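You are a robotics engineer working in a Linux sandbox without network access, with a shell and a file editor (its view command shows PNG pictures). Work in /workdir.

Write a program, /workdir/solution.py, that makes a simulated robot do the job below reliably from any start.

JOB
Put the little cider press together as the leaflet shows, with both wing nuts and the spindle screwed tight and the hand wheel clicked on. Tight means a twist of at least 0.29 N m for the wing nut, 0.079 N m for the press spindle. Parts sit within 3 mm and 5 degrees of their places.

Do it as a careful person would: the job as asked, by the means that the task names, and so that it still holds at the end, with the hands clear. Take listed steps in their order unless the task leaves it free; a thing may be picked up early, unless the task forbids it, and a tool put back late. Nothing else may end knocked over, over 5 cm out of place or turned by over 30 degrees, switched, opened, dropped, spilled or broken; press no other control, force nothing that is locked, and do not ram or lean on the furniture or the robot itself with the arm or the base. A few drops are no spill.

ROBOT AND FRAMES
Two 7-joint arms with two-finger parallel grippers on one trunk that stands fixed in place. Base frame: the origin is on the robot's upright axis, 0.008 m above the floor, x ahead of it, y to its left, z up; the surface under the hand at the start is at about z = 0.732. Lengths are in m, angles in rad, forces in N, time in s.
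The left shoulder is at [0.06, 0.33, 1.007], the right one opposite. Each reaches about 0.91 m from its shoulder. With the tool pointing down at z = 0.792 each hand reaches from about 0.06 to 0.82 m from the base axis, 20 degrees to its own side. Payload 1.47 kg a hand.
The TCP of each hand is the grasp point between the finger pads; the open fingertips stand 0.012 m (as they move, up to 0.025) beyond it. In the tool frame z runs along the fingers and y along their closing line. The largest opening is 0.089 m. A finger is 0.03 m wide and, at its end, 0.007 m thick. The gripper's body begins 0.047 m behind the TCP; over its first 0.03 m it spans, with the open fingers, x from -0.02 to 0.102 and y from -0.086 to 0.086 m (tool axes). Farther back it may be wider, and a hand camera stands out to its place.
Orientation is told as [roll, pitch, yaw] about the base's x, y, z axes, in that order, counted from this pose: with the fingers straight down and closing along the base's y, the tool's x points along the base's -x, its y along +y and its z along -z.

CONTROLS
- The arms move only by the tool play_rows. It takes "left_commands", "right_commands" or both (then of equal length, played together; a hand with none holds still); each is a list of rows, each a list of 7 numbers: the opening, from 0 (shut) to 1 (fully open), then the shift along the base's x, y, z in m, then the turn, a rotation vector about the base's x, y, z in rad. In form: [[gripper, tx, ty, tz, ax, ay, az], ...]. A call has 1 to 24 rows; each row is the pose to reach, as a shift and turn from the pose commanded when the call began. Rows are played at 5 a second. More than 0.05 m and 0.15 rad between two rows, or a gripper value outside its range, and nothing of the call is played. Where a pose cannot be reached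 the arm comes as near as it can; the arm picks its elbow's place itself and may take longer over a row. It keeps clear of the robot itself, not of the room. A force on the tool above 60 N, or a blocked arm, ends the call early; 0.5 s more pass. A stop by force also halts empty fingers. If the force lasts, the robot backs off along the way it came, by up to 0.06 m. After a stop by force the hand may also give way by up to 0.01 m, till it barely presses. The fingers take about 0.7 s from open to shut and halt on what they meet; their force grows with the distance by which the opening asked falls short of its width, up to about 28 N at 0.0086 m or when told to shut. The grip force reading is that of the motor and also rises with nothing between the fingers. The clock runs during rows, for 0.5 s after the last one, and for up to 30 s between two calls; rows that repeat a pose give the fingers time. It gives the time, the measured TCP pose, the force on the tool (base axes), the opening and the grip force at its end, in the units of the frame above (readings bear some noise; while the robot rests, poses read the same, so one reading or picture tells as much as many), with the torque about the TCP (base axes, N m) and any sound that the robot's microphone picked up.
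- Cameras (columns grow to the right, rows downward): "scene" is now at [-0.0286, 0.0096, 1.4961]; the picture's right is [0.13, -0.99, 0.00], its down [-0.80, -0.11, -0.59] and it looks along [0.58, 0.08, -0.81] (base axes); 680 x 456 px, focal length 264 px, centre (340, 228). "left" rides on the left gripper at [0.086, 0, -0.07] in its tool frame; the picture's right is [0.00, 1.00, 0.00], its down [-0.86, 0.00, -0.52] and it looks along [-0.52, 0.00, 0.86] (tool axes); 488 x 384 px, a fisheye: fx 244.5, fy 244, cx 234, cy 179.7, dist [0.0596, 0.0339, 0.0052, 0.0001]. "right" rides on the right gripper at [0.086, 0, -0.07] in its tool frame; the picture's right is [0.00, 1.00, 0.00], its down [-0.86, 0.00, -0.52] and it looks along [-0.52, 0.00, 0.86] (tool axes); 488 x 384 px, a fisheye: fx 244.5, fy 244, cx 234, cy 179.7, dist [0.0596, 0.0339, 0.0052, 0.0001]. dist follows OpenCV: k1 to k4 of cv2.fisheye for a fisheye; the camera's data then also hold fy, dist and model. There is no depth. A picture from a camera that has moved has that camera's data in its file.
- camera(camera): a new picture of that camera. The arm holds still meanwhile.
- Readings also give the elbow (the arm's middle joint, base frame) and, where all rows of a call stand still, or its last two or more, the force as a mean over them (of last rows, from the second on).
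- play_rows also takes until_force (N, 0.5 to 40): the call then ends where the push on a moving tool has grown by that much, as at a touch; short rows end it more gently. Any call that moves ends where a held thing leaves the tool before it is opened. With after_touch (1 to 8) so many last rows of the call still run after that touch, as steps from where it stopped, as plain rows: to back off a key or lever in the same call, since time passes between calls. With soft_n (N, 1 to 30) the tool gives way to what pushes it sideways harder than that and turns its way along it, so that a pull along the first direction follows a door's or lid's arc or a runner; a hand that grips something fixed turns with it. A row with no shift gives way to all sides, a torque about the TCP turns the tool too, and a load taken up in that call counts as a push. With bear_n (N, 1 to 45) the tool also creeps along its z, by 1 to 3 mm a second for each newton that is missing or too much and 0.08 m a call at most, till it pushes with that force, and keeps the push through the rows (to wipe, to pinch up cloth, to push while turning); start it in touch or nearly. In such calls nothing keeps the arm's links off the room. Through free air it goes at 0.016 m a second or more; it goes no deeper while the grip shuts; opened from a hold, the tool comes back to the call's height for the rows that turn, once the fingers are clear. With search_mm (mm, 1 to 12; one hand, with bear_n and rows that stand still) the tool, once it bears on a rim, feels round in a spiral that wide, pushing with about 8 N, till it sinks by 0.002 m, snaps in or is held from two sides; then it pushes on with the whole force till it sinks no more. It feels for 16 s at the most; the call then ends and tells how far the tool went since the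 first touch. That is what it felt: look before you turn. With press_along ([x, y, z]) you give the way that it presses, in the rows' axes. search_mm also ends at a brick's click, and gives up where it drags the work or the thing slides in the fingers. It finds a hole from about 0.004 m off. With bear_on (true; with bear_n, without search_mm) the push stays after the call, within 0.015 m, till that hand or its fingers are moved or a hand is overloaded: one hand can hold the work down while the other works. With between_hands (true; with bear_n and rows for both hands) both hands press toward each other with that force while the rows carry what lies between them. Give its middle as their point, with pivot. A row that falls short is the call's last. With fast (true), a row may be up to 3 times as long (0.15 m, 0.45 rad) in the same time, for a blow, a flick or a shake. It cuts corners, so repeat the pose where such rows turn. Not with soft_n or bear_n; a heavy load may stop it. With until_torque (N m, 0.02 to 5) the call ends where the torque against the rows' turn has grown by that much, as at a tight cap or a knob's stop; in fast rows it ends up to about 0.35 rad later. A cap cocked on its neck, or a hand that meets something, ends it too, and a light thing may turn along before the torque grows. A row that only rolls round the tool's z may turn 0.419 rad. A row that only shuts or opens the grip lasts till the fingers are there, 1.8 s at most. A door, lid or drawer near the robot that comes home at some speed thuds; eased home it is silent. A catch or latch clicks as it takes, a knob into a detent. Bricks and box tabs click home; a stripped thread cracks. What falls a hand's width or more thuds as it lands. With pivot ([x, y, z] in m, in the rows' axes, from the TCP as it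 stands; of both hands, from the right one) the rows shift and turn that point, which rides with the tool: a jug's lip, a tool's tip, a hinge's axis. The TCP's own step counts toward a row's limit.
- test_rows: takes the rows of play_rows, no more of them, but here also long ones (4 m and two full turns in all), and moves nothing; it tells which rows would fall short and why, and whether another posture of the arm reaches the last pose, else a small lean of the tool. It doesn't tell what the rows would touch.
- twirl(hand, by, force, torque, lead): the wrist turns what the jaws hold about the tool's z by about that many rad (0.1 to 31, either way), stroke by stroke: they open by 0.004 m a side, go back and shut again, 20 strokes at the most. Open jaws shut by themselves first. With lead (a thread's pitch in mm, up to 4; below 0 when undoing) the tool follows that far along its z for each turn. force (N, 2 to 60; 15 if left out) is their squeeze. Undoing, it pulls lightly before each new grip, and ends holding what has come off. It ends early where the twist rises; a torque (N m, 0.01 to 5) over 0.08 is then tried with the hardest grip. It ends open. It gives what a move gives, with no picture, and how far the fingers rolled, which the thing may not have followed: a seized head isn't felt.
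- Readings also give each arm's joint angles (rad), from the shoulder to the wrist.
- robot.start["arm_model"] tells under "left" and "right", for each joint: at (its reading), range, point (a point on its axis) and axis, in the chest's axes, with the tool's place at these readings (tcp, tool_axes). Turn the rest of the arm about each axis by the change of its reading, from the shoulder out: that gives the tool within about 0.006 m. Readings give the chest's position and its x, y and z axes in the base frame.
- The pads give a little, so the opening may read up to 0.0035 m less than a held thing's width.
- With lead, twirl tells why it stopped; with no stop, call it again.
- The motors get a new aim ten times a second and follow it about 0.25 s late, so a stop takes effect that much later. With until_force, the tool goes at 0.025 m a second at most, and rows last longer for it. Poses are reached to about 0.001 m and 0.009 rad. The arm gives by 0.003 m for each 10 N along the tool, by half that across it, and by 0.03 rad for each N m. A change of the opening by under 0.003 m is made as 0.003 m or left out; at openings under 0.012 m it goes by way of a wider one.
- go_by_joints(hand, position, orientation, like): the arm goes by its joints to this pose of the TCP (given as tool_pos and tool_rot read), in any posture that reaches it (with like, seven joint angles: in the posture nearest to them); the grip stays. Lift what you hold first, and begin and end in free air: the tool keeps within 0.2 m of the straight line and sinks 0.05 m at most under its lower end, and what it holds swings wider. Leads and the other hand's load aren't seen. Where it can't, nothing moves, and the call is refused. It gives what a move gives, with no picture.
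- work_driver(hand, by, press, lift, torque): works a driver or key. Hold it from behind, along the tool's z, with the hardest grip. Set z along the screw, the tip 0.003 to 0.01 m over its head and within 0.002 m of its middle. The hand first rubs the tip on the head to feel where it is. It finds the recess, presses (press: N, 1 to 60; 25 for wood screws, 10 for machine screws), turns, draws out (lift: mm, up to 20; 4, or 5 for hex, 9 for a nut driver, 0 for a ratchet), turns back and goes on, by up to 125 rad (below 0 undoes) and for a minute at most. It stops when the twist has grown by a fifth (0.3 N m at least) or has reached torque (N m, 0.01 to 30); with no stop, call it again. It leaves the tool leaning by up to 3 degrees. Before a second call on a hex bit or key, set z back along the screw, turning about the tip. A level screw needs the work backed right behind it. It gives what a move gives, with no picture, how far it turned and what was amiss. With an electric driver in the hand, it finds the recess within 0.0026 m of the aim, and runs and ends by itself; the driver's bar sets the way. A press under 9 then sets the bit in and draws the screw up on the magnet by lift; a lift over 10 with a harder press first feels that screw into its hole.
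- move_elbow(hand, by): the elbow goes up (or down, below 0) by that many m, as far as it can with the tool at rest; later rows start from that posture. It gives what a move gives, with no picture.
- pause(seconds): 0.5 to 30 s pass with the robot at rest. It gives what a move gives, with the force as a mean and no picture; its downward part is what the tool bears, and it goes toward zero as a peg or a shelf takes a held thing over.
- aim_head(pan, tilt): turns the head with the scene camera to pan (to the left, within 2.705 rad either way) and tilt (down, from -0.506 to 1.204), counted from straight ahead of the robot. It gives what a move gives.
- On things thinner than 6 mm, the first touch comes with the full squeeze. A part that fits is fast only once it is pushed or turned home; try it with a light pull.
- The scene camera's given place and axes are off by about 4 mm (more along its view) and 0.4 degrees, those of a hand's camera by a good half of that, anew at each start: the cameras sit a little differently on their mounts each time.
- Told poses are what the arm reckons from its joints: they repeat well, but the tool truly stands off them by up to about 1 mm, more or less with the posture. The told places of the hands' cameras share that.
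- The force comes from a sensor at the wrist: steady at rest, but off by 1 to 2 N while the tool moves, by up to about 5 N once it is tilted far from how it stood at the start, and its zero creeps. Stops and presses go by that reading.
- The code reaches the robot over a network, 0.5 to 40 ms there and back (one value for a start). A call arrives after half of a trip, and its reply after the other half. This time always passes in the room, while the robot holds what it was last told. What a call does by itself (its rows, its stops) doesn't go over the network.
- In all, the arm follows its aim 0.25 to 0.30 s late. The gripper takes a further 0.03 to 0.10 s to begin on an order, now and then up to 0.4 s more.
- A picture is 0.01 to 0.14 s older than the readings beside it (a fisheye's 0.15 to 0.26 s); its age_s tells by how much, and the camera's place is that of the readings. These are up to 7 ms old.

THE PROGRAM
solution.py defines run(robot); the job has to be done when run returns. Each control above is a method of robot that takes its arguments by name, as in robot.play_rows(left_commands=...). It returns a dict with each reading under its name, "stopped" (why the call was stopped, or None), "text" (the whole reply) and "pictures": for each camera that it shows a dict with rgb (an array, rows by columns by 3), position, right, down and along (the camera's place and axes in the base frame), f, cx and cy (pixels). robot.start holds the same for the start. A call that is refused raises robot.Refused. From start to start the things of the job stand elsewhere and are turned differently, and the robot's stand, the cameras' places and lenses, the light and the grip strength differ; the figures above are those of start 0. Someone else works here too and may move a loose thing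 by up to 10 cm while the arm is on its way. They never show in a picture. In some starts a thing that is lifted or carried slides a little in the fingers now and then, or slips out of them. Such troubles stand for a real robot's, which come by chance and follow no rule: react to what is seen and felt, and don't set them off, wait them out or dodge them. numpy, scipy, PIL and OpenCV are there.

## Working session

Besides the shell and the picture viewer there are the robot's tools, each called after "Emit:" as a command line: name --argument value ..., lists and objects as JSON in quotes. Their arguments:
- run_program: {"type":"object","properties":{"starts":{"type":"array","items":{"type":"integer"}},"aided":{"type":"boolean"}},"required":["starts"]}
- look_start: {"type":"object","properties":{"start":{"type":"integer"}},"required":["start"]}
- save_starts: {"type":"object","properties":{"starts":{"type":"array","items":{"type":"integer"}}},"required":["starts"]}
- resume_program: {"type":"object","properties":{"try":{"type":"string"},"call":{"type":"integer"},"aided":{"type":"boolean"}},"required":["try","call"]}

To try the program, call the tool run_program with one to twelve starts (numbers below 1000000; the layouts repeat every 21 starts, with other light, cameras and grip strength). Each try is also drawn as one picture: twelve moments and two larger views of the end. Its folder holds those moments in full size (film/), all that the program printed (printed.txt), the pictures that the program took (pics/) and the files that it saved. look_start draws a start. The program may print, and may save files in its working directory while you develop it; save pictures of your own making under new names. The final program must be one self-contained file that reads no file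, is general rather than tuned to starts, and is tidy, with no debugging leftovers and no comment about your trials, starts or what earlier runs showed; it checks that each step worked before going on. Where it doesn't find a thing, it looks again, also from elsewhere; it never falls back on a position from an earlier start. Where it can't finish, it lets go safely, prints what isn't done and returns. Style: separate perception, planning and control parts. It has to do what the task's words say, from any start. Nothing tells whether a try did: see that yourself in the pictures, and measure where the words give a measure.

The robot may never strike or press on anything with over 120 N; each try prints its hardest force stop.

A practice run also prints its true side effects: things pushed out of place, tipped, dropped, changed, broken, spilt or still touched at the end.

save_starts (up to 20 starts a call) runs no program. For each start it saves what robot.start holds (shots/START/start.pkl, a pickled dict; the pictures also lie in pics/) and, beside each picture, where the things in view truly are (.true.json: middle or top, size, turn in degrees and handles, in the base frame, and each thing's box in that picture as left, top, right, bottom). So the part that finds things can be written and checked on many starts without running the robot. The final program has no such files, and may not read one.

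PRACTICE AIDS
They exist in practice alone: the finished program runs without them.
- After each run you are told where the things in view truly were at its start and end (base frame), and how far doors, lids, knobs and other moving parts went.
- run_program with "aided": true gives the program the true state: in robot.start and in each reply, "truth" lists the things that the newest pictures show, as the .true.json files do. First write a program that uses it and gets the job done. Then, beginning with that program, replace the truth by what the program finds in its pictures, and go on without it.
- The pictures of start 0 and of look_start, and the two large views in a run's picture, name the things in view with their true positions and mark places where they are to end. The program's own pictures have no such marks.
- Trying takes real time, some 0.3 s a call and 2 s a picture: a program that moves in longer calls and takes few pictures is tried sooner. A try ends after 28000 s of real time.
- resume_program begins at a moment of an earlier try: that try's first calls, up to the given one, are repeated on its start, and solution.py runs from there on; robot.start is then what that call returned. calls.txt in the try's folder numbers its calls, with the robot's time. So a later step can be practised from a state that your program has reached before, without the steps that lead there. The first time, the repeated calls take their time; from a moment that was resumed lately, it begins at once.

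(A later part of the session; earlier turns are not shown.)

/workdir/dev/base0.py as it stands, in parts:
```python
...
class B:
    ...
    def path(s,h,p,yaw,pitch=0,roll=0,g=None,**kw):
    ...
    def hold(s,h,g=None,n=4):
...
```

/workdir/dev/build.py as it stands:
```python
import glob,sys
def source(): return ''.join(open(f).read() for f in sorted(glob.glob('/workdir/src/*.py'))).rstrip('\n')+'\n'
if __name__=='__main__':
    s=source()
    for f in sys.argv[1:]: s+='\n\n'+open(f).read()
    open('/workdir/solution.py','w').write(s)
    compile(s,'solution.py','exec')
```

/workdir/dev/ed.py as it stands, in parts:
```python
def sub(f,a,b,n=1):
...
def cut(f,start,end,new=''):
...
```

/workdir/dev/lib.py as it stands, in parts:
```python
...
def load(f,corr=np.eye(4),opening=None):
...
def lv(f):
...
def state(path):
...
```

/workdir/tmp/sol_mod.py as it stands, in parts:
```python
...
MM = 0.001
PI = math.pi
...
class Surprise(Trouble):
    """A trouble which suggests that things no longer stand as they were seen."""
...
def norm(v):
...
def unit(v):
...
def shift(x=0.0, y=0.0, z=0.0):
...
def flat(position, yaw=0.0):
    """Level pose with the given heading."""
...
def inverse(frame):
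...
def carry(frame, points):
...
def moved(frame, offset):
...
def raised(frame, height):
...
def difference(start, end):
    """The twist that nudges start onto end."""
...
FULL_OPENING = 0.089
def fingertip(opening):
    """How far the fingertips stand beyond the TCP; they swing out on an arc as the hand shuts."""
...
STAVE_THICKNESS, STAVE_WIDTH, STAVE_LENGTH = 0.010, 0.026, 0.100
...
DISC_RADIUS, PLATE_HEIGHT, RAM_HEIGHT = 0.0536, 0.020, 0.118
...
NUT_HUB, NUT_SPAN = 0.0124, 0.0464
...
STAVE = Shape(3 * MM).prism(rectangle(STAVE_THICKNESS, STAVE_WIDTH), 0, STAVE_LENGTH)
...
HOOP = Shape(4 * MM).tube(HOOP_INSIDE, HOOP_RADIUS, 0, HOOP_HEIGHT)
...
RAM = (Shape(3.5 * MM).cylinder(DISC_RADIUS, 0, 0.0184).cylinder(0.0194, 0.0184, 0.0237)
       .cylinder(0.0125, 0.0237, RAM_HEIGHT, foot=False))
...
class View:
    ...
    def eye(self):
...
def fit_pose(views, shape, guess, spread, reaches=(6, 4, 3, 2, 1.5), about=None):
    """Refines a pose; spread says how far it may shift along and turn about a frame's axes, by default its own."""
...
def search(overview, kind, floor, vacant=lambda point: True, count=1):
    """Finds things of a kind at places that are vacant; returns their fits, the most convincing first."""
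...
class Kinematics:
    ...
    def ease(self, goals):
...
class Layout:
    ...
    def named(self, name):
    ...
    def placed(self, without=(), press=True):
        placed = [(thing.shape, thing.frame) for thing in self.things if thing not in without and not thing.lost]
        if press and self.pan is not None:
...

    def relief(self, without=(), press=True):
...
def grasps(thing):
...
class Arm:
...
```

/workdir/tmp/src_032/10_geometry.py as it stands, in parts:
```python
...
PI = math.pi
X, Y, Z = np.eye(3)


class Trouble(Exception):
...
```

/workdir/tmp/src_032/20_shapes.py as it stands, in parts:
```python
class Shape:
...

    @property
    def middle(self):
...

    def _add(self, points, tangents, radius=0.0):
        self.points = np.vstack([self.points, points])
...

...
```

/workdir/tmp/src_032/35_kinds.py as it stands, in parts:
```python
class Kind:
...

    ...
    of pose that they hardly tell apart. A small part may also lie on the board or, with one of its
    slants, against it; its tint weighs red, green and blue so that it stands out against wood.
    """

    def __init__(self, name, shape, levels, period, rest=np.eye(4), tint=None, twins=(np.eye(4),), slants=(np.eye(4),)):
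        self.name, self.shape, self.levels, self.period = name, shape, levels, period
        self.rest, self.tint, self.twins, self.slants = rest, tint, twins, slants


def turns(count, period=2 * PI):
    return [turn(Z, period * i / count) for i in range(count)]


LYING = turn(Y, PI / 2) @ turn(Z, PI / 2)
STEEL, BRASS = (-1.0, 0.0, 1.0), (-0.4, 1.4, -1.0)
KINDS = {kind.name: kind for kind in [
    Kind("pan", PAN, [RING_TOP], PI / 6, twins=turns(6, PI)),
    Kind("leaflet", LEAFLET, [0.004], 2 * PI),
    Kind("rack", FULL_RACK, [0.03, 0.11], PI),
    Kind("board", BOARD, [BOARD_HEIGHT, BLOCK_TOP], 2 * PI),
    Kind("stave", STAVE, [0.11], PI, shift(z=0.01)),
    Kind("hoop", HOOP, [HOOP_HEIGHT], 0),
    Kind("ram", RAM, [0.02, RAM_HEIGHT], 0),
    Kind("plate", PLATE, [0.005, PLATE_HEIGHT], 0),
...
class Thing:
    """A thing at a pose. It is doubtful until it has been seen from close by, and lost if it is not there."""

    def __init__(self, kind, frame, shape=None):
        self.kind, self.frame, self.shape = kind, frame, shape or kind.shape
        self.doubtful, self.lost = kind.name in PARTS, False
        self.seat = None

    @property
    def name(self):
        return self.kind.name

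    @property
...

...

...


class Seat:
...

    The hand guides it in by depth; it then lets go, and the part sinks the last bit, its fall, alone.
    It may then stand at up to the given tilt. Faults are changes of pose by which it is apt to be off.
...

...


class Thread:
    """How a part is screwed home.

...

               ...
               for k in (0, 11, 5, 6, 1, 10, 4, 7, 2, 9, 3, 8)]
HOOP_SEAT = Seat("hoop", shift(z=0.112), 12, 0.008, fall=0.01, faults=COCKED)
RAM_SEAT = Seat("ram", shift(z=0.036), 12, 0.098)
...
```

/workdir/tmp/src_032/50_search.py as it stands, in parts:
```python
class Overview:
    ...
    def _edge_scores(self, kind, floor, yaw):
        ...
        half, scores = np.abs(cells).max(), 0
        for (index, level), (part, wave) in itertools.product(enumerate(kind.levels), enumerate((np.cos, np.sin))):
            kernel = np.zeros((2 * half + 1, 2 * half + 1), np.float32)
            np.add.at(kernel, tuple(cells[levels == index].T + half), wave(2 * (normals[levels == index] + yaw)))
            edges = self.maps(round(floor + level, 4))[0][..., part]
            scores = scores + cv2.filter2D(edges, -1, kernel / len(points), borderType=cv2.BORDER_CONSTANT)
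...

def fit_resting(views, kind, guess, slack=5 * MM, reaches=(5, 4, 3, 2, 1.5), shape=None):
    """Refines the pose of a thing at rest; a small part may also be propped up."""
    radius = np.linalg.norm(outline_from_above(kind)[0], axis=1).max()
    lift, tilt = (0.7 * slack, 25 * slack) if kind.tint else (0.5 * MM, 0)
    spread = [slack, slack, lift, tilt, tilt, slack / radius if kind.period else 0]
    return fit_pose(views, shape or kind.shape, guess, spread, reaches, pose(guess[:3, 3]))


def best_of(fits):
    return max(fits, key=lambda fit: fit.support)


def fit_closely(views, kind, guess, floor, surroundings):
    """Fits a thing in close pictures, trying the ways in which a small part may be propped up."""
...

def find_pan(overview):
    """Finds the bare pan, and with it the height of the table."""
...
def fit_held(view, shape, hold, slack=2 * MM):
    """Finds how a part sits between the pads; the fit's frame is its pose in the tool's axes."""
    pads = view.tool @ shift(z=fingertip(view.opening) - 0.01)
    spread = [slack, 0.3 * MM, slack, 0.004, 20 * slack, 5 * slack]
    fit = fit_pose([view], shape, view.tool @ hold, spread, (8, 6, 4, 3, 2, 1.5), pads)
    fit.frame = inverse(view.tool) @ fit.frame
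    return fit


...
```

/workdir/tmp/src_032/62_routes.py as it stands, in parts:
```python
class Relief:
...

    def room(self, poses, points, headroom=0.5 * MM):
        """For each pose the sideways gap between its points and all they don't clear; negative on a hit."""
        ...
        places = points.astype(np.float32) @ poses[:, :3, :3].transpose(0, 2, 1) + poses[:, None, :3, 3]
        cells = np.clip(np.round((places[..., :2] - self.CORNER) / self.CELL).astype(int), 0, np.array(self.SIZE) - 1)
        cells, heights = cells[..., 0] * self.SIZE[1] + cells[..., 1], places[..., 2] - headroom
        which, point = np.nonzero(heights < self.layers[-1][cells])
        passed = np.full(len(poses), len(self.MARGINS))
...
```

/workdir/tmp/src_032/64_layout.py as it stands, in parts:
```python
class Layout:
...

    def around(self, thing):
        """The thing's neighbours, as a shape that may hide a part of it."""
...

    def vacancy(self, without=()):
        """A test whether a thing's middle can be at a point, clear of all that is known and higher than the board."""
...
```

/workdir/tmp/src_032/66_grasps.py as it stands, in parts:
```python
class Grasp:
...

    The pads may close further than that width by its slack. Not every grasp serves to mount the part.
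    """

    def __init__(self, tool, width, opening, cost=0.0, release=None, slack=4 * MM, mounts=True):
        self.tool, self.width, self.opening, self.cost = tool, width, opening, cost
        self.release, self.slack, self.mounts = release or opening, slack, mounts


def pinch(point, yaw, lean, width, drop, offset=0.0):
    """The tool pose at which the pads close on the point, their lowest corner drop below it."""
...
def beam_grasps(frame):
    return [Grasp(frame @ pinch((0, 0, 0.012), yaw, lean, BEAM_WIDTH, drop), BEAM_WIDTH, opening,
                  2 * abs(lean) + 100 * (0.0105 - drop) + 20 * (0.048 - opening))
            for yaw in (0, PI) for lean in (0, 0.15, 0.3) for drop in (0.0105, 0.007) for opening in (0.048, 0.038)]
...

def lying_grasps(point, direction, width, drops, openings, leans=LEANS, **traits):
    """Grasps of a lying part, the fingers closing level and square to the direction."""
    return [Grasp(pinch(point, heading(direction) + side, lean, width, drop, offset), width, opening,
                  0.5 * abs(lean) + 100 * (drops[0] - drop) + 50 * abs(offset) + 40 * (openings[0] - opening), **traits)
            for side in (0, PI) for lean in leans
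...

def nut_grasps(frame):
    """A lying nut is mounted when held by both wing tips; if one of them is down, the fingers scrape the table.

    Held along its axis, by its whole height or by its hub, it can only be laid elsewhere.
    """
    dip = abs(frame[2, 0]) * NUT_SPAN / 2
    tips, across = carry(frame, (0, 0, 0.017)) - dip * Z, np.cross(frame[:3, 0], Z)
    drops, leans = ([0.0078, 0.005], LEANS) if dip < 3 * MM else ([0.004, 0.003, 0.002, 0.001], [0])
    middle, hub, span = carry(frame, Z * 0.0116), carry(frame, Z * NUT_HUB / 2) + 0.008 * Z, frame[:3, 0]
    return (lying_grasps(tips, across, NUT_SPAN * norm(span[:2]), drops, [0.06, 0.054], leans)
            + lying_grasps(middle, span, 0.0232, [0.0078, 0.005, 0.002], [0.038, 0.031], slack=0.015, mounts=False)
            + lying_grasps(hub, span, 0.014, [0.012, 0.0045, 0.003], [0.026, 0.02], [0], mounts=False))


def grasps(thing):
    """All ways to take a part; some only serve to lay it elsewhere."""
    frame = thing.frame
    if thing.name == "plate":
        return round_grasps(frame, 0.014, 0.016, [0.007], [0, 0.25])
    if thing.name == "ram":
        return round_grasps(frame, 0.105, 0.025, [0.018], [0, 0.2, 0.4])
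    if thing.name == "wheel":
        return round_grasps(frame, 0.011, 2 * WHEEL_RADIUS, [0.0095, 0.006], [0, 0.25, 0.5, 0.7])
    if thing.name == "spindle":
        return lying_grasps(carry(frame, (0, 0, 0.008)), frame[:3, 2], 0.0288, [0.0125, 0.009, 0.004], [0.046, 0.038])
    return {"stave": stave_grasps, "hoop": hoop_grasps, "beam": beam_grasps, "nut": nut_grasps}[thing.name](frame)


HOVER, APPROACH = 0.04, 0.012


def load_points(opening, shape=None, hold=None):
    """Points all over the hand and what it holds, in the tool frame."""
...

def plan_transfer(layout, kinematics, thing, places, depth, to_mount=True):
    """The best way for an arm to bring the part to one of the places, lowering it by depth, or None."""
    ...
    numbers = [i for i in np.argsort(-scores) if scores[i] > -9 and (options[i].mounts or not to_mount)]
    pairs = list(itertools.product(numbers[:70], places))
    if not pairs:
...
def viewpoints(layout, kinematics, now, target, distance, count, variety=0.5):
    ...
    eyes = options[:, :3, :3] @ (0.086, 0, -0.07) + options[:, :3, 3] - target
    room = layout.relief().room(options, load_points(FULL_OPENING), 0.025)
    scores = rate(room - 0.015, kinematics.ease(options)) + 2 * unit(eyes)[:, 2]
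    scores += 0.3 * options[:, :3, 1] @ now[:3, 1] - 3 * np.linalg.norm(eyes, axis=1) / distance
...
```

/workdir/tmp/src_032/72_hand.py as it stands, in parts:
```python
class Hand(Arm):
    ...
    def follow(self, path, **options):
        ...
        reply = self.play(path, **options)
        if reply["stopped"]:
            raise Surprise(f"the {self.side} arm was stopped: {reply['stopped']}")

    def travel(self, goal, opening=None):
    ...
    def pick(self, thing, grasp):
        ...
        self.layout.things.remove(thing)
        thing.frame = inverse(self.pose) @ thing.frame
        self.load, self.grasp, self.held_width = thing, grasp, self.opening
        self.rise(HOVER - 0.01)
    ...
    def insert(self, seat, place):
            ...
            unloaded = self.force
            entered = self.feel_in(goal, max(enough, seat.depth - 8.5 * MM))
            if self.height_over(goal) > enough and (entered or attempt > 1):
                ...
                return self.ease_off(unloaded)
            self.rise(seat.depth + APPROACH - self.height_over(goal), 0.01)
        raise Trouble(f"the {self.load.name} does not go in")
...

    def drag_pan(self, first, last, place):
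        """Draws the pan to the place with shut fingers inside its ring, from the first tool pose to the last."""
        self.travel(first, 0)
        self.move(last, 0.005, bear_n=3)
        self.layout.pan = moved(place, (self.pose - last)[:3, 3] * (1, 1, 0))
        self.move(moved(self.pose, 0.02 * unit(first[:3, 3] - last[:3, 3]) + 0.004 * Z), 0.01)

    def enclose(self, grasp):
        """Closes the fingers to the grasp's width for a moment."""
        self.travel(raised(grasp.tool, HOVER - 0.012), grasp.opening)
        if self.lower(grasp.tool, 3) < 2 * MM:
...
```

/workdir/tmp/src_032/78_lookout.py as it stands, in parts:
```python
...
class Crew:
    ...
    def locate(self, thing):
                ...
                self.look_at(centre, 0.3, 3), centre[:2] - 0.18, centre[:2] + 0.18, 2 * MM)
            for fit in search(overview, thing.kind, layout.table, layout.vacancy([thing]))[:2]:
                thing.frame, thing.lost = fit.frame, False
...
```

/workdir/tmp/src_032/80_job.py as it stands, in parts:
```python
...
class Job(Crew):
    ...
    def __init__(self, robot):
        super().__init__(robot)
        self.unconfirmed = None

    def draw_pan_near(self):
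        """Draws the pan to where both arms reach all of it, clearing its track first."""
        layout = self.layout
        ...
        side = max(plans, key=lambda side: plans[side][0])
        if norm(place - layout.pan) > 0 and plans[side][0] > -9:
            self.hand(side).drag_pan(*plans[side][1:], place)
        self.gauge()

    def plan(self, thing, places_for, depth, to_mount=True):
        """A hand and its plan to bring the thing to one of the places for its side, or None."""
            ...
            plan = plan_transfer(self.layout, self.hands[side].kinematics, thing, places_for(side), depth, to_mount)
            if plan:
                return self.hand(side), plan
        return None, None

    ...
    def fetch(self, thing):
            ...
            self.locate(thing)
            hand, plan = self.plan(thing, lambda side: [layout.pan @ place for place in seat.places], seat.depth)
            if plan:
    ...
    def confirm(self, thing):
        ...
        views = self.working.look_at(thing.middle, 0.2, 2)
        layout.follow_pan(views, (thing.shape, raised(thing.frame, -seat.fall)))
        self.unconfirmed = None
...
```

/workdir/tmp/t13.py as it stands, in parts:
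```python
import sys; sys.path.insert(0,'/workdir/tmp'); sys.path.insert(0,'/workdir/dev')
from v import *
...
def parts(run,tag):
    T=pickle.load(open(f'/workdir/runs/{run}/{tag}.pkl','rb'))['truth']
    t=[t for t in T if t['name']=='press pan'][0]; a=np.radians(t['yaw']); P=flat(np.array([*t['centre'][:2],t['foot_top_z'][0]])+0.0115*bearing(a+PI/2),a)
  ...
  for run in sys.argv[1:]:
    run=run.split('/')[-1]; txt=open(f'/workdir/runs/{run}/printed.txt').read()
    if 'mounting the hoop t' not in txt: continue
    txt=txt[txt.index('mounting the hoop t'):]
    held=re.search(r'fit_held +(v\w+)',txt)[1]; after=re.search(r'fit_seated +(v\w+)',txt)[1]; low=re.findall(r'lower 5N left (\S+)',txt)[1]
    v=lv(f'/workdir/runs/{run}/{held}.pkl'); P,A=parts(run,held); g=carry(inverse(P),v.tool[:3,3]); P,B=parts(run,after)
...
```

```bash
cd /workdir && cat > tmp/t14.py <<'E'
import sys; sys.path.insert(0,'/workdir/tmp'); sys.path.insert(0,'/workdir/dev')
from v import *
import re
def fh(view, shape, hold, spread):
    pads = view.tool @ shift(z=fingertip(view.opening) - 0.01)
    fit = fit_pose([view], shape, view.tool @ hold, spread, (8, 6, 4, 3, 2, 1.5), pads)
    return fit
for r in (35,37,38,39,40,41,42,43,45,54):
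    run=f'032_start{r}'; txt=open(f'/workdir/runs/{run}/printed.txt').read(); txt=txt[txt.index('mounting the hoop t'):]
    tag=re.search(r'fit_held +(v\w+)',txt)[1]; f=[f for f in fits(run) if tag in f[1] and f[0]=='fit_held'][0]
    v=lv(f'/workdir/runs/{run}/{tag}.pkl'); T=pickle.load(open(f'/workdir/runs/{run}/{tag}.pkl','rb'))['truth']; t=[t for t in T if 'hoop' in t['name']][0]
    out=[]
    nom=carry(f[3],(0,0,.01)); tr=carry(inverse(v.tool),t['centre'])
    for sp in ([2*MM,.3*MM,2*MM,.004,.04,.01],[2*MM,.5*MM,1*MM,.024,.04,.01],[2*MM,1*MM,2*MM,.024,.04,.01]):
        g=fh(v,HOOP,f[3],sp); h=inverse(v.tool)@g.frame
        out.append('%s %s %.2f'%(((carry(h,(0,0,.01))-tr)*1000).round(1),np.degrees(difference(f[3],h)[3:5]).round(1),g.support))
    print(r,'y%+.0f'%(nom[1]*1000),'nom-true',((nom-tr)*1000).round(1),'tilt',t['tilt'],*out,sep=' | ')
E
python3 tmp/t14.py; python3 tmp/t13.py runs/032_start{35,37,38,39,40,41,42,43,45,54} | sed 's/array//g; s/np.float64//g'
```

```text
35 | y+69 | nom-true | [-0.5 -0.5  1.1] | tilt | 1 | [-0.6 -0.2 -1.6] [-0.1  0. ] 0.59 | [-0.8  0.7 -0.3] [-1.   0.1] 0.78 | [-0.8  0.9 -0.2] [-0.9 -0. ] 0.80
37 | y+69 | nom-true | [-0.6 -0.3 -1.6] | tilt | 1 | [-0.1 -0.1 -1.4] [-0.   0.2] 0.77 | [-0.1 -0.1 -1.4] [-0.   0.1] 0.77 | [-0.1 -0.  -1.3] [-0.1  0.1] 0.78
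38 | y+69 | nom-true | [ 0.7  0.7 -0.1] | tilt | 0 | [-0.1  0.8 -0.6] [-0.1 -0.3] 0.74 | [-0.1  0.8 -0.5] [-0.2 -0.2] 0.75 | [-0.1  0.8 -0.5] [-0.2 -0.2] 0.75
39 | y+68 | nom-true | [ 0.1 -1.1 -0.2] | tilt | 0 | [-0.3 -0.7 -1.6] [-0.1  0.2] 0.66 | [-0.3 -0.3 -1. ] [-0.6  0.3] 0.76 | [-0.3 -0.2 -0.9] [-0.6  0.1] 0.76
40 | y-68 | nom-true | [ 0.1 -0.2  0.8] | tilt | 0 | [-0.9 -0.6 -0. ] [ 0.1 -0.1] 0.70 | [-0.9 -0.7  0.1] [ 0.3 -0. ] 0.72 | [-0.9 -0.7  0.1] [ 0.3 -0.1] 0.73
41 | y-68 | nom-true | [0.2 0.9 0.3] | tilt | 0 | [-0.2  0.5 -0.1] [0.1 0.1] 0.71 | [-0.2  0.3  0.1] [0.2 0. ] 0.74 | [-0.2  0.2  0.2] [ 0.2 -0.1] 0.74
42 | y-69 | nom-true | [ 0.5 -0.4  0.8] | tilt | 0 | [-0.4 -0.1  0.9] [ 0.  -0.3] 0.77 | [-0.4  0.1  0.8] [ 0.  -0.2] 0.78 | [-0.3  0.2  0.8] [ 0.  -0.1] 0.79
43 | y+69 | nom-true | [0.2 1.3 0.3] | tilt | 0 | [-0.1  1.2 -0.3] [-0.2 -0.5] 0.59 | [-0.2  1.1 -0.1] [-0.5 -0.3] 0.63 | [-0.2  1.1 -0.1] [-0.5 -0.2] 0.63
45 | y+69 | nom-true | [-0.5 -0.4 -0.6] | tilt | 0 | [-0.6 -0.4 -0.7] [-0.1 -0.1] 0.77 | [-0.6 -0.3 -0.5] [-0.3 -0. ] 0.79 | [-0.7 -0.3 -0.5] [-0.4  0. ] 0.80
54 | y+68 | nom-true | [-1.6 -1.6  0.5] | tilt | 1 | [-0.3 -1.5 -2.5] [-0.2  0.3] 0.60 | [-0.4 -0.3 -0.8] [-1.2  0.3] 0.72 | [-0.4  0.  -0.6] [-1.2  0.1] 0.76
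032_start35 grip ang -151 (mod30 29) left 4.4 hoop (([ -0.1,   1.5, 151. ]), 1) (([ -0.2,   0.5, 123. ]), 0) []
032_start37 grip ang -149 (mod30 1) left 1.2 hoop (([ -0.2,   0.5, 149. ]), 1) (([ -2.2,  -0.5, 122. ]), 0) [(-165, 64.6, 2)]
032_start38 grip ang -149 (mod30 1) left -1.3 hoop (([  0.3,  -2.5, 151. ]), 0) (([ -0.6,  -0.5, 123. ]), 0) []
032_start39 grip ang 89 (mod30 29) left 0.8 hoop (([  0.9,  -0.5, 151. ]), 0) (([  0.3,   1.6, 122. ]), 0) []
032_start40 grip ang -60 (mod30 0) left -0.3 hoop (([ -1. ,   0.5, 151. ]), 0) (([  0.9,   0.6, 123. ]), 0) [(-135, 63.8, 3)]
032_start41 grip ang -151 (mod30 29) left 2.3 hoop (([ -0.7,   1.5, 151. ]), 0) (([ -0.6,  -0.5, 122. ]), 0) []
032_start42 grip ang -150 (mod30 30) left 2.1 hoop (([ -0.9,   0.6, 151. ]), 0) (([ -0.2,  -2.4, 122. ]), 0) [(-134, 64.5, 3), (165, 63.8, 2), (-105, 64.4, 2)]
032_start43 grip ang 90 (mod30 30) left -0.2 hoop (([  0.4,   0.5, 151. ]), 0) (([ -0.6,  -0.5, 122. ]), 0) [(136, 63.1, 5)]
032_start45 grip ang -149 (mod30 1) left -1.6 hoop (([ -0. ,  -0.5, 148. ]), 0) (([  0. ,   0.5, 122. ]), 0) []
032_start54 grip ang 91 (mod30 1) left 5.1 hoop (([  0.9,  -1.5, 151. ]), 1) (([  1. ,   0.5, 123. ]), 0) [(44, 63.6, 4)]
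```

```bash
cd /workdir && cat > tmp/t15.py <<'E'
import sys; sys.path.insert(0,'/workdir/dev')
from lib import *
L,K,s=state('032_start39/state0746.pk'); t=L.named('nut')[0]; k=K['right']
print(t.frame, L.table)
o=grasps(t); tools=[g.tool for g in o]
r1=grasp_room(L.relief(),tools,[g.opening for g in o]); r2=grasp_room(L.relief([t]),tools,[g.width for g in o])
e=np.minimum(k.ease(tools),k.ease([raised(x,.06) for x in tools]))
for w in sorted(set(g.width for g in o)):
    i=[j for j,g in enumerate(o) if g.width==w]
    print(w,len(i),'r1',(r1[i]>=0).sum(),'r2',(r2[i]>=0).sum(),'ease',(e[i]>0).sum(),'room both',((r1[i]>=0)&(r2[i]>=0)).sum(), e[i].max())
E
python3 tmp/t15.py
```

```text
[[-1.    0.    0.    0.79]
 [ 0.    0.5   0.87 -0.21]
 [-0.    0.87 -0.5   0.75]
 [ 0.    0.    0.    1.  ]] 0.738440655753065
0.014 36 r1 12 r2 32 ease 0 room both 12 -1.0
0.0232 144 r1 38 r2 72 ease 30 room both 36 0.4413910992302025
0.046399979949911345 96 r1 0 r2 0 ease 0 room both 0 -1.0
```

```bash
cd /workdir && python3 tmp/v.py 032_start36:v0369l:full 032_start36:v0371l:full 032_start36:v0374l:full 032_start44:v0148l:full 032_start44:v0150l:full 032_start44:v0153l:full
```

```text
(no output)
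```

View /workdir/tmp/a.png

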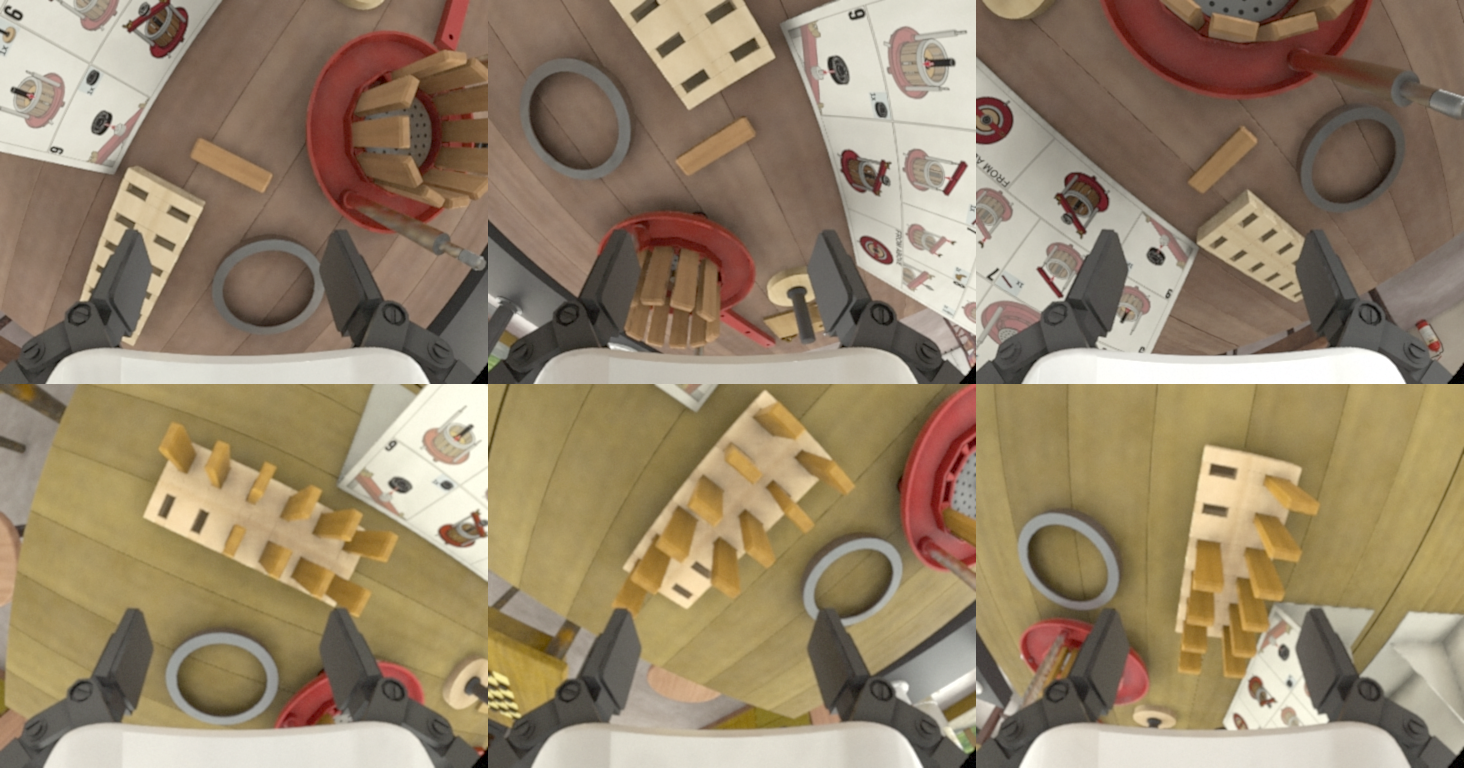

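```bash
cd /workdir && cat > tmp/e.py <<'E'
import sys; sys.path.insert(0,'dev')
from ed import *
# viewpoints: all openings
sub('src/66_grasps.py','''    room = layout.relief().room(options, load_points(FULL_OPENING), 0.025)
''','''    points = np.vstack([load_points(opening) for opening in (0, FULL_OPENING / 2, FULL_OPENING)])
    room = layout.relief().room(options, points, 0.025)
''')
sub('src/72_hand.py','''        if reply["stopped"]:
            raise Surprise(f"the {self.side} arm was stopped: {reply['stopped']}")
''','''        if reply["stopped"] or norm(self.force) > 15:
            raise Surprise(f"the {self.side} hand met something on its way")
''')
# drag
cut('src/72_hand.py','    def drag_pan(','    def enclose(','''    def drag_pan(self, first, last):
        """Draws the pan with shut fingers inside its ring, from the first tool pose to the last."""
        self.travel(first, 0)
        stopped = self.move(last, 2.5 * MM, bear_n=3)["stopped"]
        self.move(moved(self.pose, 0.01 * unit(first[:3, 3] - last[:3, 3]) + 0.004 * Z), 0.01)
        if stopped:
            raise Surprise("the pan did not slide all the way")

''')
cut('src/80_job.py','        if norm(place - layout.pan) > 0 and','        self.gauge()','''        if norm(place - layout.pan) > 0 and plans[side][0] > -9 and self.drags < 3:
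            self.drags += 1
            self.hand(side).drag_pan(*plans[side][1:])
            layout.pan = place
''')
sub('src/80_job.py','''        self.unconfirmed = None

    def draw''','''        self.unconfirmed = None
        self.drags = 0

    def draw''')
# hoop
sub('src/50_search.py','''    """Finds how a part sits between the pads; the fit's frame is its pose in the tool's axes."""
    pads = view.tool @ shift(z=fingertip(view.opening) - 0.01)
    spread = [slack, 0.3 * MM, slack, 0.004, 20 * slack, 5 * slack]
''','''    """Finds how a part sits between the pads; the fit's frame is its pose in the tool's axes.

    A part that is held by its rim may also sag.
    """
    pads, overhang = view.tool @ shift(z=fingertip(view.opening) - 0.01), abs(carry(hold, shape.middle)[1])
    spread = [slack, 0.3 * MM + 0.004 * overhang, slack, 0.004 + 0.3 * overhang, 20 * slack, 5 * slack]
''')
E
python3 tmp/e.py; grep -n "drag\|#" runs/033_start40/printed.txt | head -20 | cut -c1-160
```

```text
5:#1 start p [602.4  21.5 795.8] F [0.  0.1 0.1] T [ 0. -1.  1.] w 0.0 gf 19.6
6:#2 [[0.611, 0.021, 0.845]] p [587.7  20.6 793.6] F [1.8 0.  2.7] T [3. 5. 1.] w 0.0 gf 18.9
7:#5 [[0.611, 0.021, 0.845]] p [580.7  20.3 793.6] F [17.  -3.5 -3.7] T [ -8. -42.  19.] w 0.0 gf 18.8
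8:#6 [[0.604, 0.022, 0.845]] p [573.6  22.8 794.8] F [38.9 -3.4  0.1] T [ 11. -44.  -7.] w 0.0 gf 21.9
9:#7 [[0.582, 0.023, 0.846]] p [551.   23.3 794.2] F [47.3  6.4  3.5] T [  14. -121.    2.] w 0.0 gf 21.9
10:#10 [[0.561, 0.022, 0.846]] p [531.3  21.6 793.6] F [51.4 13.3  9.1] T [  52. -190.   26.] w 0.0 gf 19.4
11:#11 [[0.54, 0.019, 0.846]] p [510.4  17.9 793.6] F [43.2 14.5  6.1] T [ 27. -92.  11.] w 0.0 gf 19.2
12:#12 [[0.525, 0.016, 0.846]] p [495.2  14.8 793.7] F [42.5 17.6 -0.9] T [  42. -115.    3.] w 0.0 gf 19.1
13:#15 [[0.514, 0.014, 0.845]] p [484.5  12.9 793.7] F [40.8 15.7  3. ] T [ 33. -83.   5.] w 0.0 gf 18.7
14:#16 [[0.499, 0.013, 0.845]] p [469.5  10.9 793.5] F [44.5 11.7  0.3] T [ 53. -94.  11.] w 0.0 gf 21.7
15:#17 [[0.487, 0.011, 0.846]] p [456.8   9.6 793.5] F [49.2 10.6 -3. ] T [  48. -208.   22.] w 0.0 gf 19.0
```

```bash
cd /workdir && cat > tmp/e.py <<'E'
import sys; sys.path.insert(0,'dev')
from ed import *
cut('src/72_hand.py','    def drag_pan(','    def enclose(','''    def drag_pan(self, first, last, place):
        """Draws the pan to the place with shut fingers inside its ring, from the first tool pose to the last."""
        self.travel(first, 0)
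        stopped = self.move(last, 2.5 * MM, bear_n=3)["stopped"]
        self.layout.pan = moved(place, (self.pose - last)[:3, 3] * (1, 1, 0))
        self.move(moved(self.pose, (0 if stopped else 0.02) * unit(first[:3, 3] - last[:3, 3]) + 0.004 * Z), 0.01)
        if stopped:
            raise Surprise("the pan did not slide all the way")

''')
sub('src/80_job.py','''drag_pan(*plans[side][1:])
            layout.pan = place
''','''drag_pan(*plans[side][1:], place)
''')
# hoop seat
cut('src/35_kinds.py','    The hand guides it in by depth','class Thread','''    The hand guides it in by depth; if the fingers get no further, it may be let go higher by its fall.
    It may then stand at up to the given tilt. Faults are changes of pose by which it is apt to be off.
    """

    def __init__(self, name, frame, count, depth, fall=0.0, tilt=0.06, faults=()):
        self.name, self.frame, self.depth, self.fall, self.tilt, self.faults = name, frame, depth, fall, tilt, faults
        self.places = [frame @ around for around in turns(count)]


''')
sub('src/35_kinds.py','Seat("hoop", shift(z=0.112), 12, 0.008, fall=0.01, faults=COCKED)','Seat("hoop", flat(Z * 0.112, PI / 12), 12, 0.018, fall=0.006, faults=COCKED)')
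cut('src/72_hand.py','            entered = self.feel_in(','            self.rise(seat.depth + APPROACH','''            entered = self.feel_in(goal, max(enough, seat.depth - seat.fall - 8.5 * MM))
            if self.height_over(goal) > enough + seat.fall and (entered or attempt > 1):
                self.rest(8, bear_n=10, search_mm=4, press_along=[0, 0, -1])
            if -4.5 * MM < self.height_over(goal) <= enough + seat.fall:
                if self.height_over(goal) > enough:
                    self.settle_at(raised(goal, self.height_over(goal) + 1.5 * MM))
                return self.ease_off(unloaded)
''')
sub('src/80_job.py','(thing.shape, raised(thing.frame, -seat.fall))','(thing.shape, thing.frame)')
E
python3 tmp/e.py; grep -n "mounting the hoop t" runs/032_start{37,42,43,40}/printed.txt; sed -n '/def insert/,/def feel_in/p' src/72_hand.py
```

```text
runs/032_start37/printed.txt:182:== #420 mounting the hoop t=813 real=760
runs/032_start42/printed.txt:163:== #361 mounting the hoop t=721 real=701
runs/032_start43/printed.txt:174:== #391 mounting the hoop t=778 real=757
runs/032_start40/printed.txt:187:== #412 mounting the hoop t=816 real=769
    def insert(self, seat, place):
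        """Guides the load into its seat; place is the pose on the pan at which it is to be let go."""
        layout, enough = self.layout, min(seat.depth / 2, 7.5 * MM)
        self.travel(raised(layout.pan @ place @ inverse(self.load.frame), seat.depth + APPROACH))
        for attempt in range(4):
            view = self.check_hold()
            layout.follow_pan([view], (self.load.shape, view.tool @ self.load.frame))
            goal = layout.pan @ place @ inverse(self.load.frame)
            self.settle_at(raised(goal, seat.depth + 4 * MM), self.load.position)
            unloaded = self.force
            entered = self.feel_in(goal, max(enough, seat.depth - seat.fall - 8.5 * MM))
            if self.height_over(goal) > enough + seat.fall and (entered or attempt > 1):
                self.rest(8, bear_n=10, search_mm=4, press_along=[0, 0, -1])
            if -4.5 * MM < self.height_over(goal) <= enough + seat.fall:
                if self.height_over(goal) > enough:
                    self.settle_at(raised(goal, self.height_over(goal) + 1.5 * MM))
                return self.ease_off(unloaded)
            self.rise(seat.depth + APPROACH - self.height_over(goal), 0.01)
        raise Trouble(f"the {self.load.name} does not go in")

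    def feel_in(self, goal, rim):
```

```bash
cd /workdir && cat > tmp/e.py <<'E'
import sys; sys.path.insert(0,'dev')
from ed import *
sub('src/20_shapes.py','''    def _add(self''','''    @functools.cached_property
    def skin(self):
        """Points closely spaced along all edges of the prisms that make up the finished shape."""
        edges = []
        for low, high in (np.split(hull, 2) for hull in self.hulls):
            edges += zip([*low, *low, *high], [*high, *np.roll(low, 1, 0), *np.roll(high, 1, 0)])
        return np.vstack([np.linspace(start, end, 2 + int(norm(end - start) / (2.5 * MM))) for start, end in edges])

    def _add(self''')
cut('src/35_kinds.py','    slants, against it;','def turns(','''    slants, against it; its tint weighs red, green and blue so that it stands out against wood.
    After a fall the thing may also lie on its other faces.
    """

    def __init__(self, name, shape, levels, period, rest=SAME, tint=None, twins=(SAME,), slants=(SAME,), faces=()):
        self.name, self.shape, self.levels, self.period = name, shape, levels, period
        self.rest, self.tint, self.twins, self.slants, self.faces = rest, tint, twins, slants, faces

    @functools.cached_property
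    def fallen(self):
        """The kind in the ways in which it may come to lie: on each of its faces, level or aslant."""
        ways = []
        for face, slant in itertools.product((self.rest, *self.faces), (0, 0.25, 0.5)):
            frame = turn(Y, slant) @ face
            middle, heights = carry(frame, self.shape.middle), carry(frame, self.shape.skin)[:, 2]
            rest = moved(frame, (-middle[0], -middle[1], -heights.min()))
            period = self.period if face is self.rest and not slant else 2 * PI
            ways.append(Kind(self.name, self.shape, np.arange(0.01, np.ptp(heights) + 0.0051, 0.01), period, rest, self.tint))
        return ways


''')
sub('src/10_geometry.py','X, Y, Z = np.eye(3)\n','X, Y, Z = np.eye(3)\nSAME = np.eye(4)\n')
sub('src/35_kinds.py','Kind("stave", STAVE, [0.11], PI, shift(z=0.01)),','Kind("stave", STAVE, [STAVE_LENGTH], PI, faces=[turn(Y, PI / 2), LYING]),')
sub('src/35_kinds.py','Kind("ram", RAM, [0.02, RAM_HEIGHT], 0),','Kind("ram", RAM, [0.02, RAM_HEIGHT], 0, faces=[turn(Y, 1.7)]),')
sub('src/50_search.py','''        for (index, level), (part, wave) in itertools.product(enumerate(kind.levels), enumerate((np.cos, np.sin))):
''','''        for index, (part, wave) in itertools.product(np.unique(levels), enumerate((np.cos, np.sin))):
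''')
sub('src/50_search.py','self.maps(round(floor + level, 4))','self.maps(round(floor + kind.levels[index], 4))')
cut('src/50_search.py','def fit_resting(','def best_of','''def fit_resting(views, kind, guess, slack=5 * MM, reaches=(5, 4, 3, 2, 1.5), shape=None):
    """Refines the pose of a thing at rest; a small part, or one that is not upright, may also be propped up."""
    radius = np.linalg.norm(outline_from_above(kind)[0], axis=1).max()
    spread = [slack, slack, 0.5 * MM, 0, 0, slack / radius if kind.period else 0]
    if kind.tint or angle_between(guess[:3, 2], Z) > 0.03:
        spread = [slack, slack, 0.7 * slack, 25 * slack, 25 * slack, slack / radius]
    return fit_pose(views, shape or kind.shape, guess, spread, reaches, pose(carry(guess, kind.shape.middle)))


''')
sub('src/50_search.py','''def find_pan(''','''def search_fallen(overview, kind, table, can_rest, surroundings):
    """Finds a part that may have fallen onto the table or onto other things; returns fits, the best first."""
    spots = []
    for way, height in itertools.product(kind.fallen, (0, 0.01, 0.03, 0.05, 0.11)):
        if height < 0.04 or way in kind.fallen[::3]:
            spots += itertools.islice((spot for spot in overview.spots(way, table + height) if can_rest(spot[1])), 4)
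    found = []
    for _, guess in sorted(spots, key=lambda spot: -spot[0])[:30]:
        middle = carry(guess, kind.shape.middle)
        views, spread = best_views(overview.views, middle), [5 * MM] * 3 + [0.15] * 3
        guess = fit_pose(views, kind.shape, guess, spread, (8, 6, 5, 4, 3), pose(middle)).frame
        if can_rest(guess):
            guess = aligned(guess, Z) if angle_between(guess[:3, 2], Z) < 0.03 else guess
            found.append(fit_resting(views, kind, guess, 3 * MM, (3, 2, 1.5), kind.shape.amid(guess, surroundings(middle))))
    return sorted(found, key=lambda fit: -fit.support)


def find_pan(''')
sub('src/62_routes.py','''    def room(self''','''    def _cells(self, places):
        cells = np.clip(np.round((places[..., :2] - self.CORNER) / self.CELL).astype(int), 0, np.array(self.SIZE) - 1)
        return cells[..., 0] * self.SIZE[1] + cells[..., 1]

    def bears(self, places):
        """Tells whether a thing with points at these places rests on something and is hardly sunk into anything."""
        under, beside = self.layers[0, self._cells(places)], self.layers[3, self._cells(places)]
        return np.mean(places[:, 2] < under - 6 * MM) < 0.15 and np.any(places[:, 2] < beside + 8 * MM)

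    def room(self''')
cut('src/62_routes.py','''        cells = np.clip(np.round((places[..., :2] - self.CORNER) / self.CELL).astype(int), 0, np.array(self.SIZE) - 1)
        cells, heights''','        which, point','''        cells, heights = self._cells(places), places[..., 2] - headroom
''')
cut('src/64_layout.py','    def around(','    def vacancy','''    def around(self, thing, point=None):
        """The thing's neighbours, or those it would have at a point, as a shape that may hide a part of it."""
        shape, point = Shape(), thing.position if point is None else point
        for other, frame in self.placed([thing]):
            if norm(frame[:2, 3] - point[:2]) < 0.2:
                shape.join(other, frame, edges=False)
        return shape

    def find(self, overview, thing):
        """Fits of a part at the places where it may be now, the most convincing first."""
        kind, relief, surroundings = thing.kind, self.relief([thing]), functools.partial(self.around, thing)
        fits = search(overview, kind, self.table, self.vacancy([thing]))[:2]
        for guess in thing.haunts:
            shape = thing.shape.amid(guess, surroundings(guess[:3, 3]))
            fits.append(fit_resting(best_views(overview.views, guess[:3, 3]), kind, guess, shape=shape))
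        if max((fit.support for fit in fits), default=0) < 0.45:
            fits += search_fallen(overview, kind, self.table, lambda frame: relief.bears(carry(frame, kind.shape.skin)), surroundings)
        return distinct(fits, thing.shape)

''')
sub('src/50_search.py','''def fit_closely(''','''def distinct(fits, shape):
    """The fits, the best first, without those that lie close to a better one."""
    kept = []
    for fit in sorted(fits, key=lambda fit: -fit.support):
        if all(norm(carry(fit.frame, shape.middle) - carry(other.frame, shape.middle)) > 0.015 for other in kept):
            kept.append(fit)
    return kept


def fit_closely(''')
sub('src/50_search.py','''; returns fits, the best first."""
    spots = []''','''; returns its likely fits."""
    spots = []''')
sub('src/50_search.py','''surroundings(middle))))
    return sorted(found, key=lambda fit: -fit.support)''','''surroundings(middle))))
    return found''')
cut('src/35_kinds.py','''    """A thing at a pose.''','    @property','''    """A thing at a pose. It is doubtful until it has been seen from close by, and lost if it is not there.

    Its haunts are the poses into which it may have slid back out of the fingers.
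    """

    def __init__(self, kind, frame, shape=None):
        self.kind, self.frame, self.shape = kind, frame, shape or kind.shape
        self.doubtful, self.lost = kind.name in PARTS, False
        self.seat, self.haunts = None, []

''')
sub('src/78_lookout.py','for fit in search(overview, thing.kind, layout.table, layout.vacancy([thing]))[:2]:','for fit in layout.find(overview, thing)[:2]:')
sub('src/72_hand.py','''        thing.frame = inverse(self.pose) @ thing.frame
        self.load,''','''        thing.haunts, thing.frame = [thing.frame], inverse(self.pose) @ thing.frame
        self.load,''')
sub('src/72_hand.py','''7.5 * MM)
        self.travel(raised(layout.pan @ place''','''7.5 * MM)
        self.load.haunts.append(layout.pan @ place)
        self.travel(raised(layout.pan @ place''')
# rough grasps
cut('src/66_grasps.py','def nut_grasps(','def grasps(','''def nut_grasps(frame):
    """A lying nut is held by both wing tips; if one of them is down, the fingers scrape the table."""
    dip = abs(frame[2, 0]) * NUT_SPAN / 2
    tips, across = carry(frame, (0, 0, 0.017)) - dip * Z, np.cross(frame[:3, 0], Z)
    drops, leans = ([0.0078, 0.005], LEANS) if dip < 3 * MM else ([0.004, 0.003, 0.002, 0.001], [0])
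    return lying_grasps(tips, across, NUT_SPAN * norm(frame[:2, 0]), drops, [0.06, 0.054], leans)


def rough_grasps(thing):
    """Grasps from all sides that close on whatever lies between the pads, where that is likely to hold."""
    skin, middle, options = carry(thing.frame, thing.shape.skin), thing.middle, []
    first = heading(np.cross(thing.frame[:3, 2], Z) if thing.tilt > 0.3 else thing.frame[:3, 0])
    full = min(middle[2] - skin[:, 2].min(), 0.016)
    offsets = [offset for offset in (0, -0.008, 0.008, -0.025, 0.025) if abs(offset) < 0.4 * np.ptp(skin, axis=0).max()]
    for yaw, lean, drop, offset in itertools.product(first + AROUND, LEANS, (full - MM, full / 2, full / 5), offsets):
        tool = pinch(middle - offset * bearing(yaw), yaw, lean, 0.03, drop)
        local = carry(inverse(tool), skin)
        between = local[(np.abs(local[:, 0]) < 0.014) & (local[:, 2] < fingertip(0.03) - 2 * MM)]
        if len(between) < 10:
            continue
        low, high = between[:, 1].min(), between[:, 1].max()
        one, other = between[between[:, 1] < low + MM], between[between[:, 1] > high - MM]
        width = 2 * MM * round((high - low) / (2 * MM))
        skew = np.linalg.norm(one[:, None, ::2] - other[:, ::2], axis=2).min() / max(width, MM)
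        if width < 0.06 and skew < 0.35:
            tool = tool @ shift(0, (low + high) / 2, fingertip(0.03) - fingertip(width))
            cost = 3 * skew + 0.3 * abs(lean) + 100 * (full - drop) + 20 * abs(offset)
            options += [Grasp(tool, width, width + play, cost + 40 * (0.014 - play), slack=width - 3 * MM) for play in (0.014, 0.008)]
    return options


''')
sub('src/66_grasps.py','''    """All ways to take a part; some only serve to lay it elsewhere."""''','''    """The ways to take a part so that it sits exactly enough in the fingers to be mounted."""''')
cut('src/66_grasps.py','    The pads may close further','def pinch','''    The pads may close further than that width by its slack.
    """

    def __init__(self, tool, width, opening, cost=0.0, release=None, slack=4 * MM):
        self.tool, self.width, self.opening, self.cost = tool, width, opening, cost
        self.release, self.slack = release or opening, slack


''')
sub('src/66_grasps.py','leans=LEANS, **traits):','leans=LEANS):')
sub('src/66_grasps.py',' - opening), **traits)',' - opening))')
cut('src/66_grasps.py','def plan_transfer(','    pairs = list','''def plan_transfer(layout, kinematics, thing, options, places, depth):
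    """The best way for an arm to take the part and bring it to one of the places, lowering it by depth, or None."""
    scores = rate_grasps(layout, kinematics, thing, options)
    numbers = [i for i in np.argsort(-scores) if scores[i] > -9]
''')
cut('src/80_job.py','    def plan(self','        if plan:\n            hand.pick(thing, plan.grasp)\n            hand.set_down','''    def plan(self, thing, options, places_for, depth):
        """A hand and its plan to bring the thing with one of the grasps to one of the places for its side, or None."""
        for side in self.sides_for(thing.position):
            plan = plan_transfer(self.layout, self.hands[side].kinematics, thing, options, places_for(side), depth)
            if plan:
                return self.hand(side), plan
        return None, None

    def relocate(self, thing, keep_clear):
        """Lays the thing onto a free place, if a hand can take it; tells whether it did."""
        self.locate(thing)
        places_for = functools.partial(spare_places, self.layout, thing, keep_clear=keep_clear)
        hand, plan = self.plan(thing, grasps(thing), places_for, 0.01)
        if not plan:
            hand, plan = self.plan(thing, rough_grasps(thing), places_for, 0.01)
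''')
sub('src/80_job.py','self.plan(thing, lambda side: [layout.pan','self.plan(thing, grasps(thing), lambda side: [layout.pan')
E
python3 tmp/e.py && cat > tmp/t15.py <<'E'
import sys; sys.path.insert(0,'/workdir/dev')
from lib import *
L,K,s=state('032_start39/state0746.pk'); t=L.named('nut')[0]; k=K['right']
t0=time.time(); o=rough_grasps(t); print(len(o),time.time()-t0)
sc=rate_grasps(L,k,t,o); print((sc>-9).sum(),time.time()-t0)
p=plan_transfer(L,k,t,o,spare_places(L,t,'right'),.01); print(p.grasp.tool,p.grasp.width,p.grasp.cost,p.score,inverse(p.grasp.tool)@t.frame*1000,time.time()-t0)
# 36
L,K,s=state('032_start36/state0366.pk'); t=L.things[-1]; t.lost=True
vs=[lv(f'/workdir/runs/032_start36/{n}.pkl') for n in ('v0369l','v0371l','v0374l')]; c=t.position
t0=time.time(); F=L.find(Overview(vs,c[:2]-.18,c[:2]+.18,.002),t); print(time.time()-t0)
for f in F[:5]: print(f.support,f.count,carry(f.frame,STAVE.middle)*1000,f.frame[2,:3])
t.frame=F[0].frame; t.lost=False
for side in K:
    t0=time.time(); o=rough_grasps(t); pl=spare_places(L,t,side); p=plan_transfer(L,K[side],t,o,pl,.01); print(len(o),len(pl),time.time()-t0)
    if p: print(p.grasp.tool,p.grasp.width,p.grasp.cost,p.score,p.place@inverse(t.frame)@p.grasp.tool)
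E
python3 tmp/t15.py
```

```text
3684 0.11665153503417969
115 0.871389627456665
[[ 0.45  0.86  0.22  0.8 ]
 [ 0.78 -0.5   0.38 -0.19]
 [ 0.43  0.   -0.9   0.77]
 [ 0.    0.    0.    1.  ]] 0.02 1.4003250917045371 3.399674908295463 [[-451.05  765.84  458.3   -25.94]
 [-865.76 -250.67 -433.16   -2.73]
 [-216.85 -592.16  776.1    11.15]
 [   0.      0.      0.   1000.  ]] 1.7358546257019043
16.49544858932495
0.772823071745944 385 [672.22 105.79 743.86] [-1.   -0.01 -0.01]
0.48589880025998866 264 [788.12 224.45 774.5 ] [-0.81 -0.59  0.01]
0.44288958461617906 244 [718.36 175.69 817.43] [-0.14 -0.1   0.98]
0.41735503367368304 124 [713.18 221.57 818.45] [ 0.09 -0.01  1.  ]
0.37011768383642374 393 [780.6   39.15 791.48] [-0.36 -0.12  0.93]
2932 24 0.9630763530731201
[[-0.95 -0.06  0.29  0.68]
 [-0.06  1.    0.02  0.11]
 [-0.3   0.   -0.96  0.77]
 [ 0.    0.    0.    1.  ]] 0.026000000000000002 0.2263618515594901 4.761847152361419 [[ 0.   -1.    0.01  0.48]
 [-0.29 -0.01 -0.96  0.38]
 [ 0.96 -0.   -0.29  0.78]
 [ 0.    0.    0.    1.  ]]
2932 24 0.993992805480957
[[-0.95 -0.06  0.29  0.68]
 [-0.06  1.    0.02  0.11]
 [-0.3   0.   -0.96  0.77]
 [ 0.    0.    0.    1.  ]] 0.026000000000000002 0.2263618515594901 4.92169870599634 [[-0.    1.   -0.01  0.42]
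 [ 0.29  0.01  0.96 -0.38]
 [ 0.96 -0.   -0.29  0.78]
 [ 0.    0.    0.    1.  ]]
```

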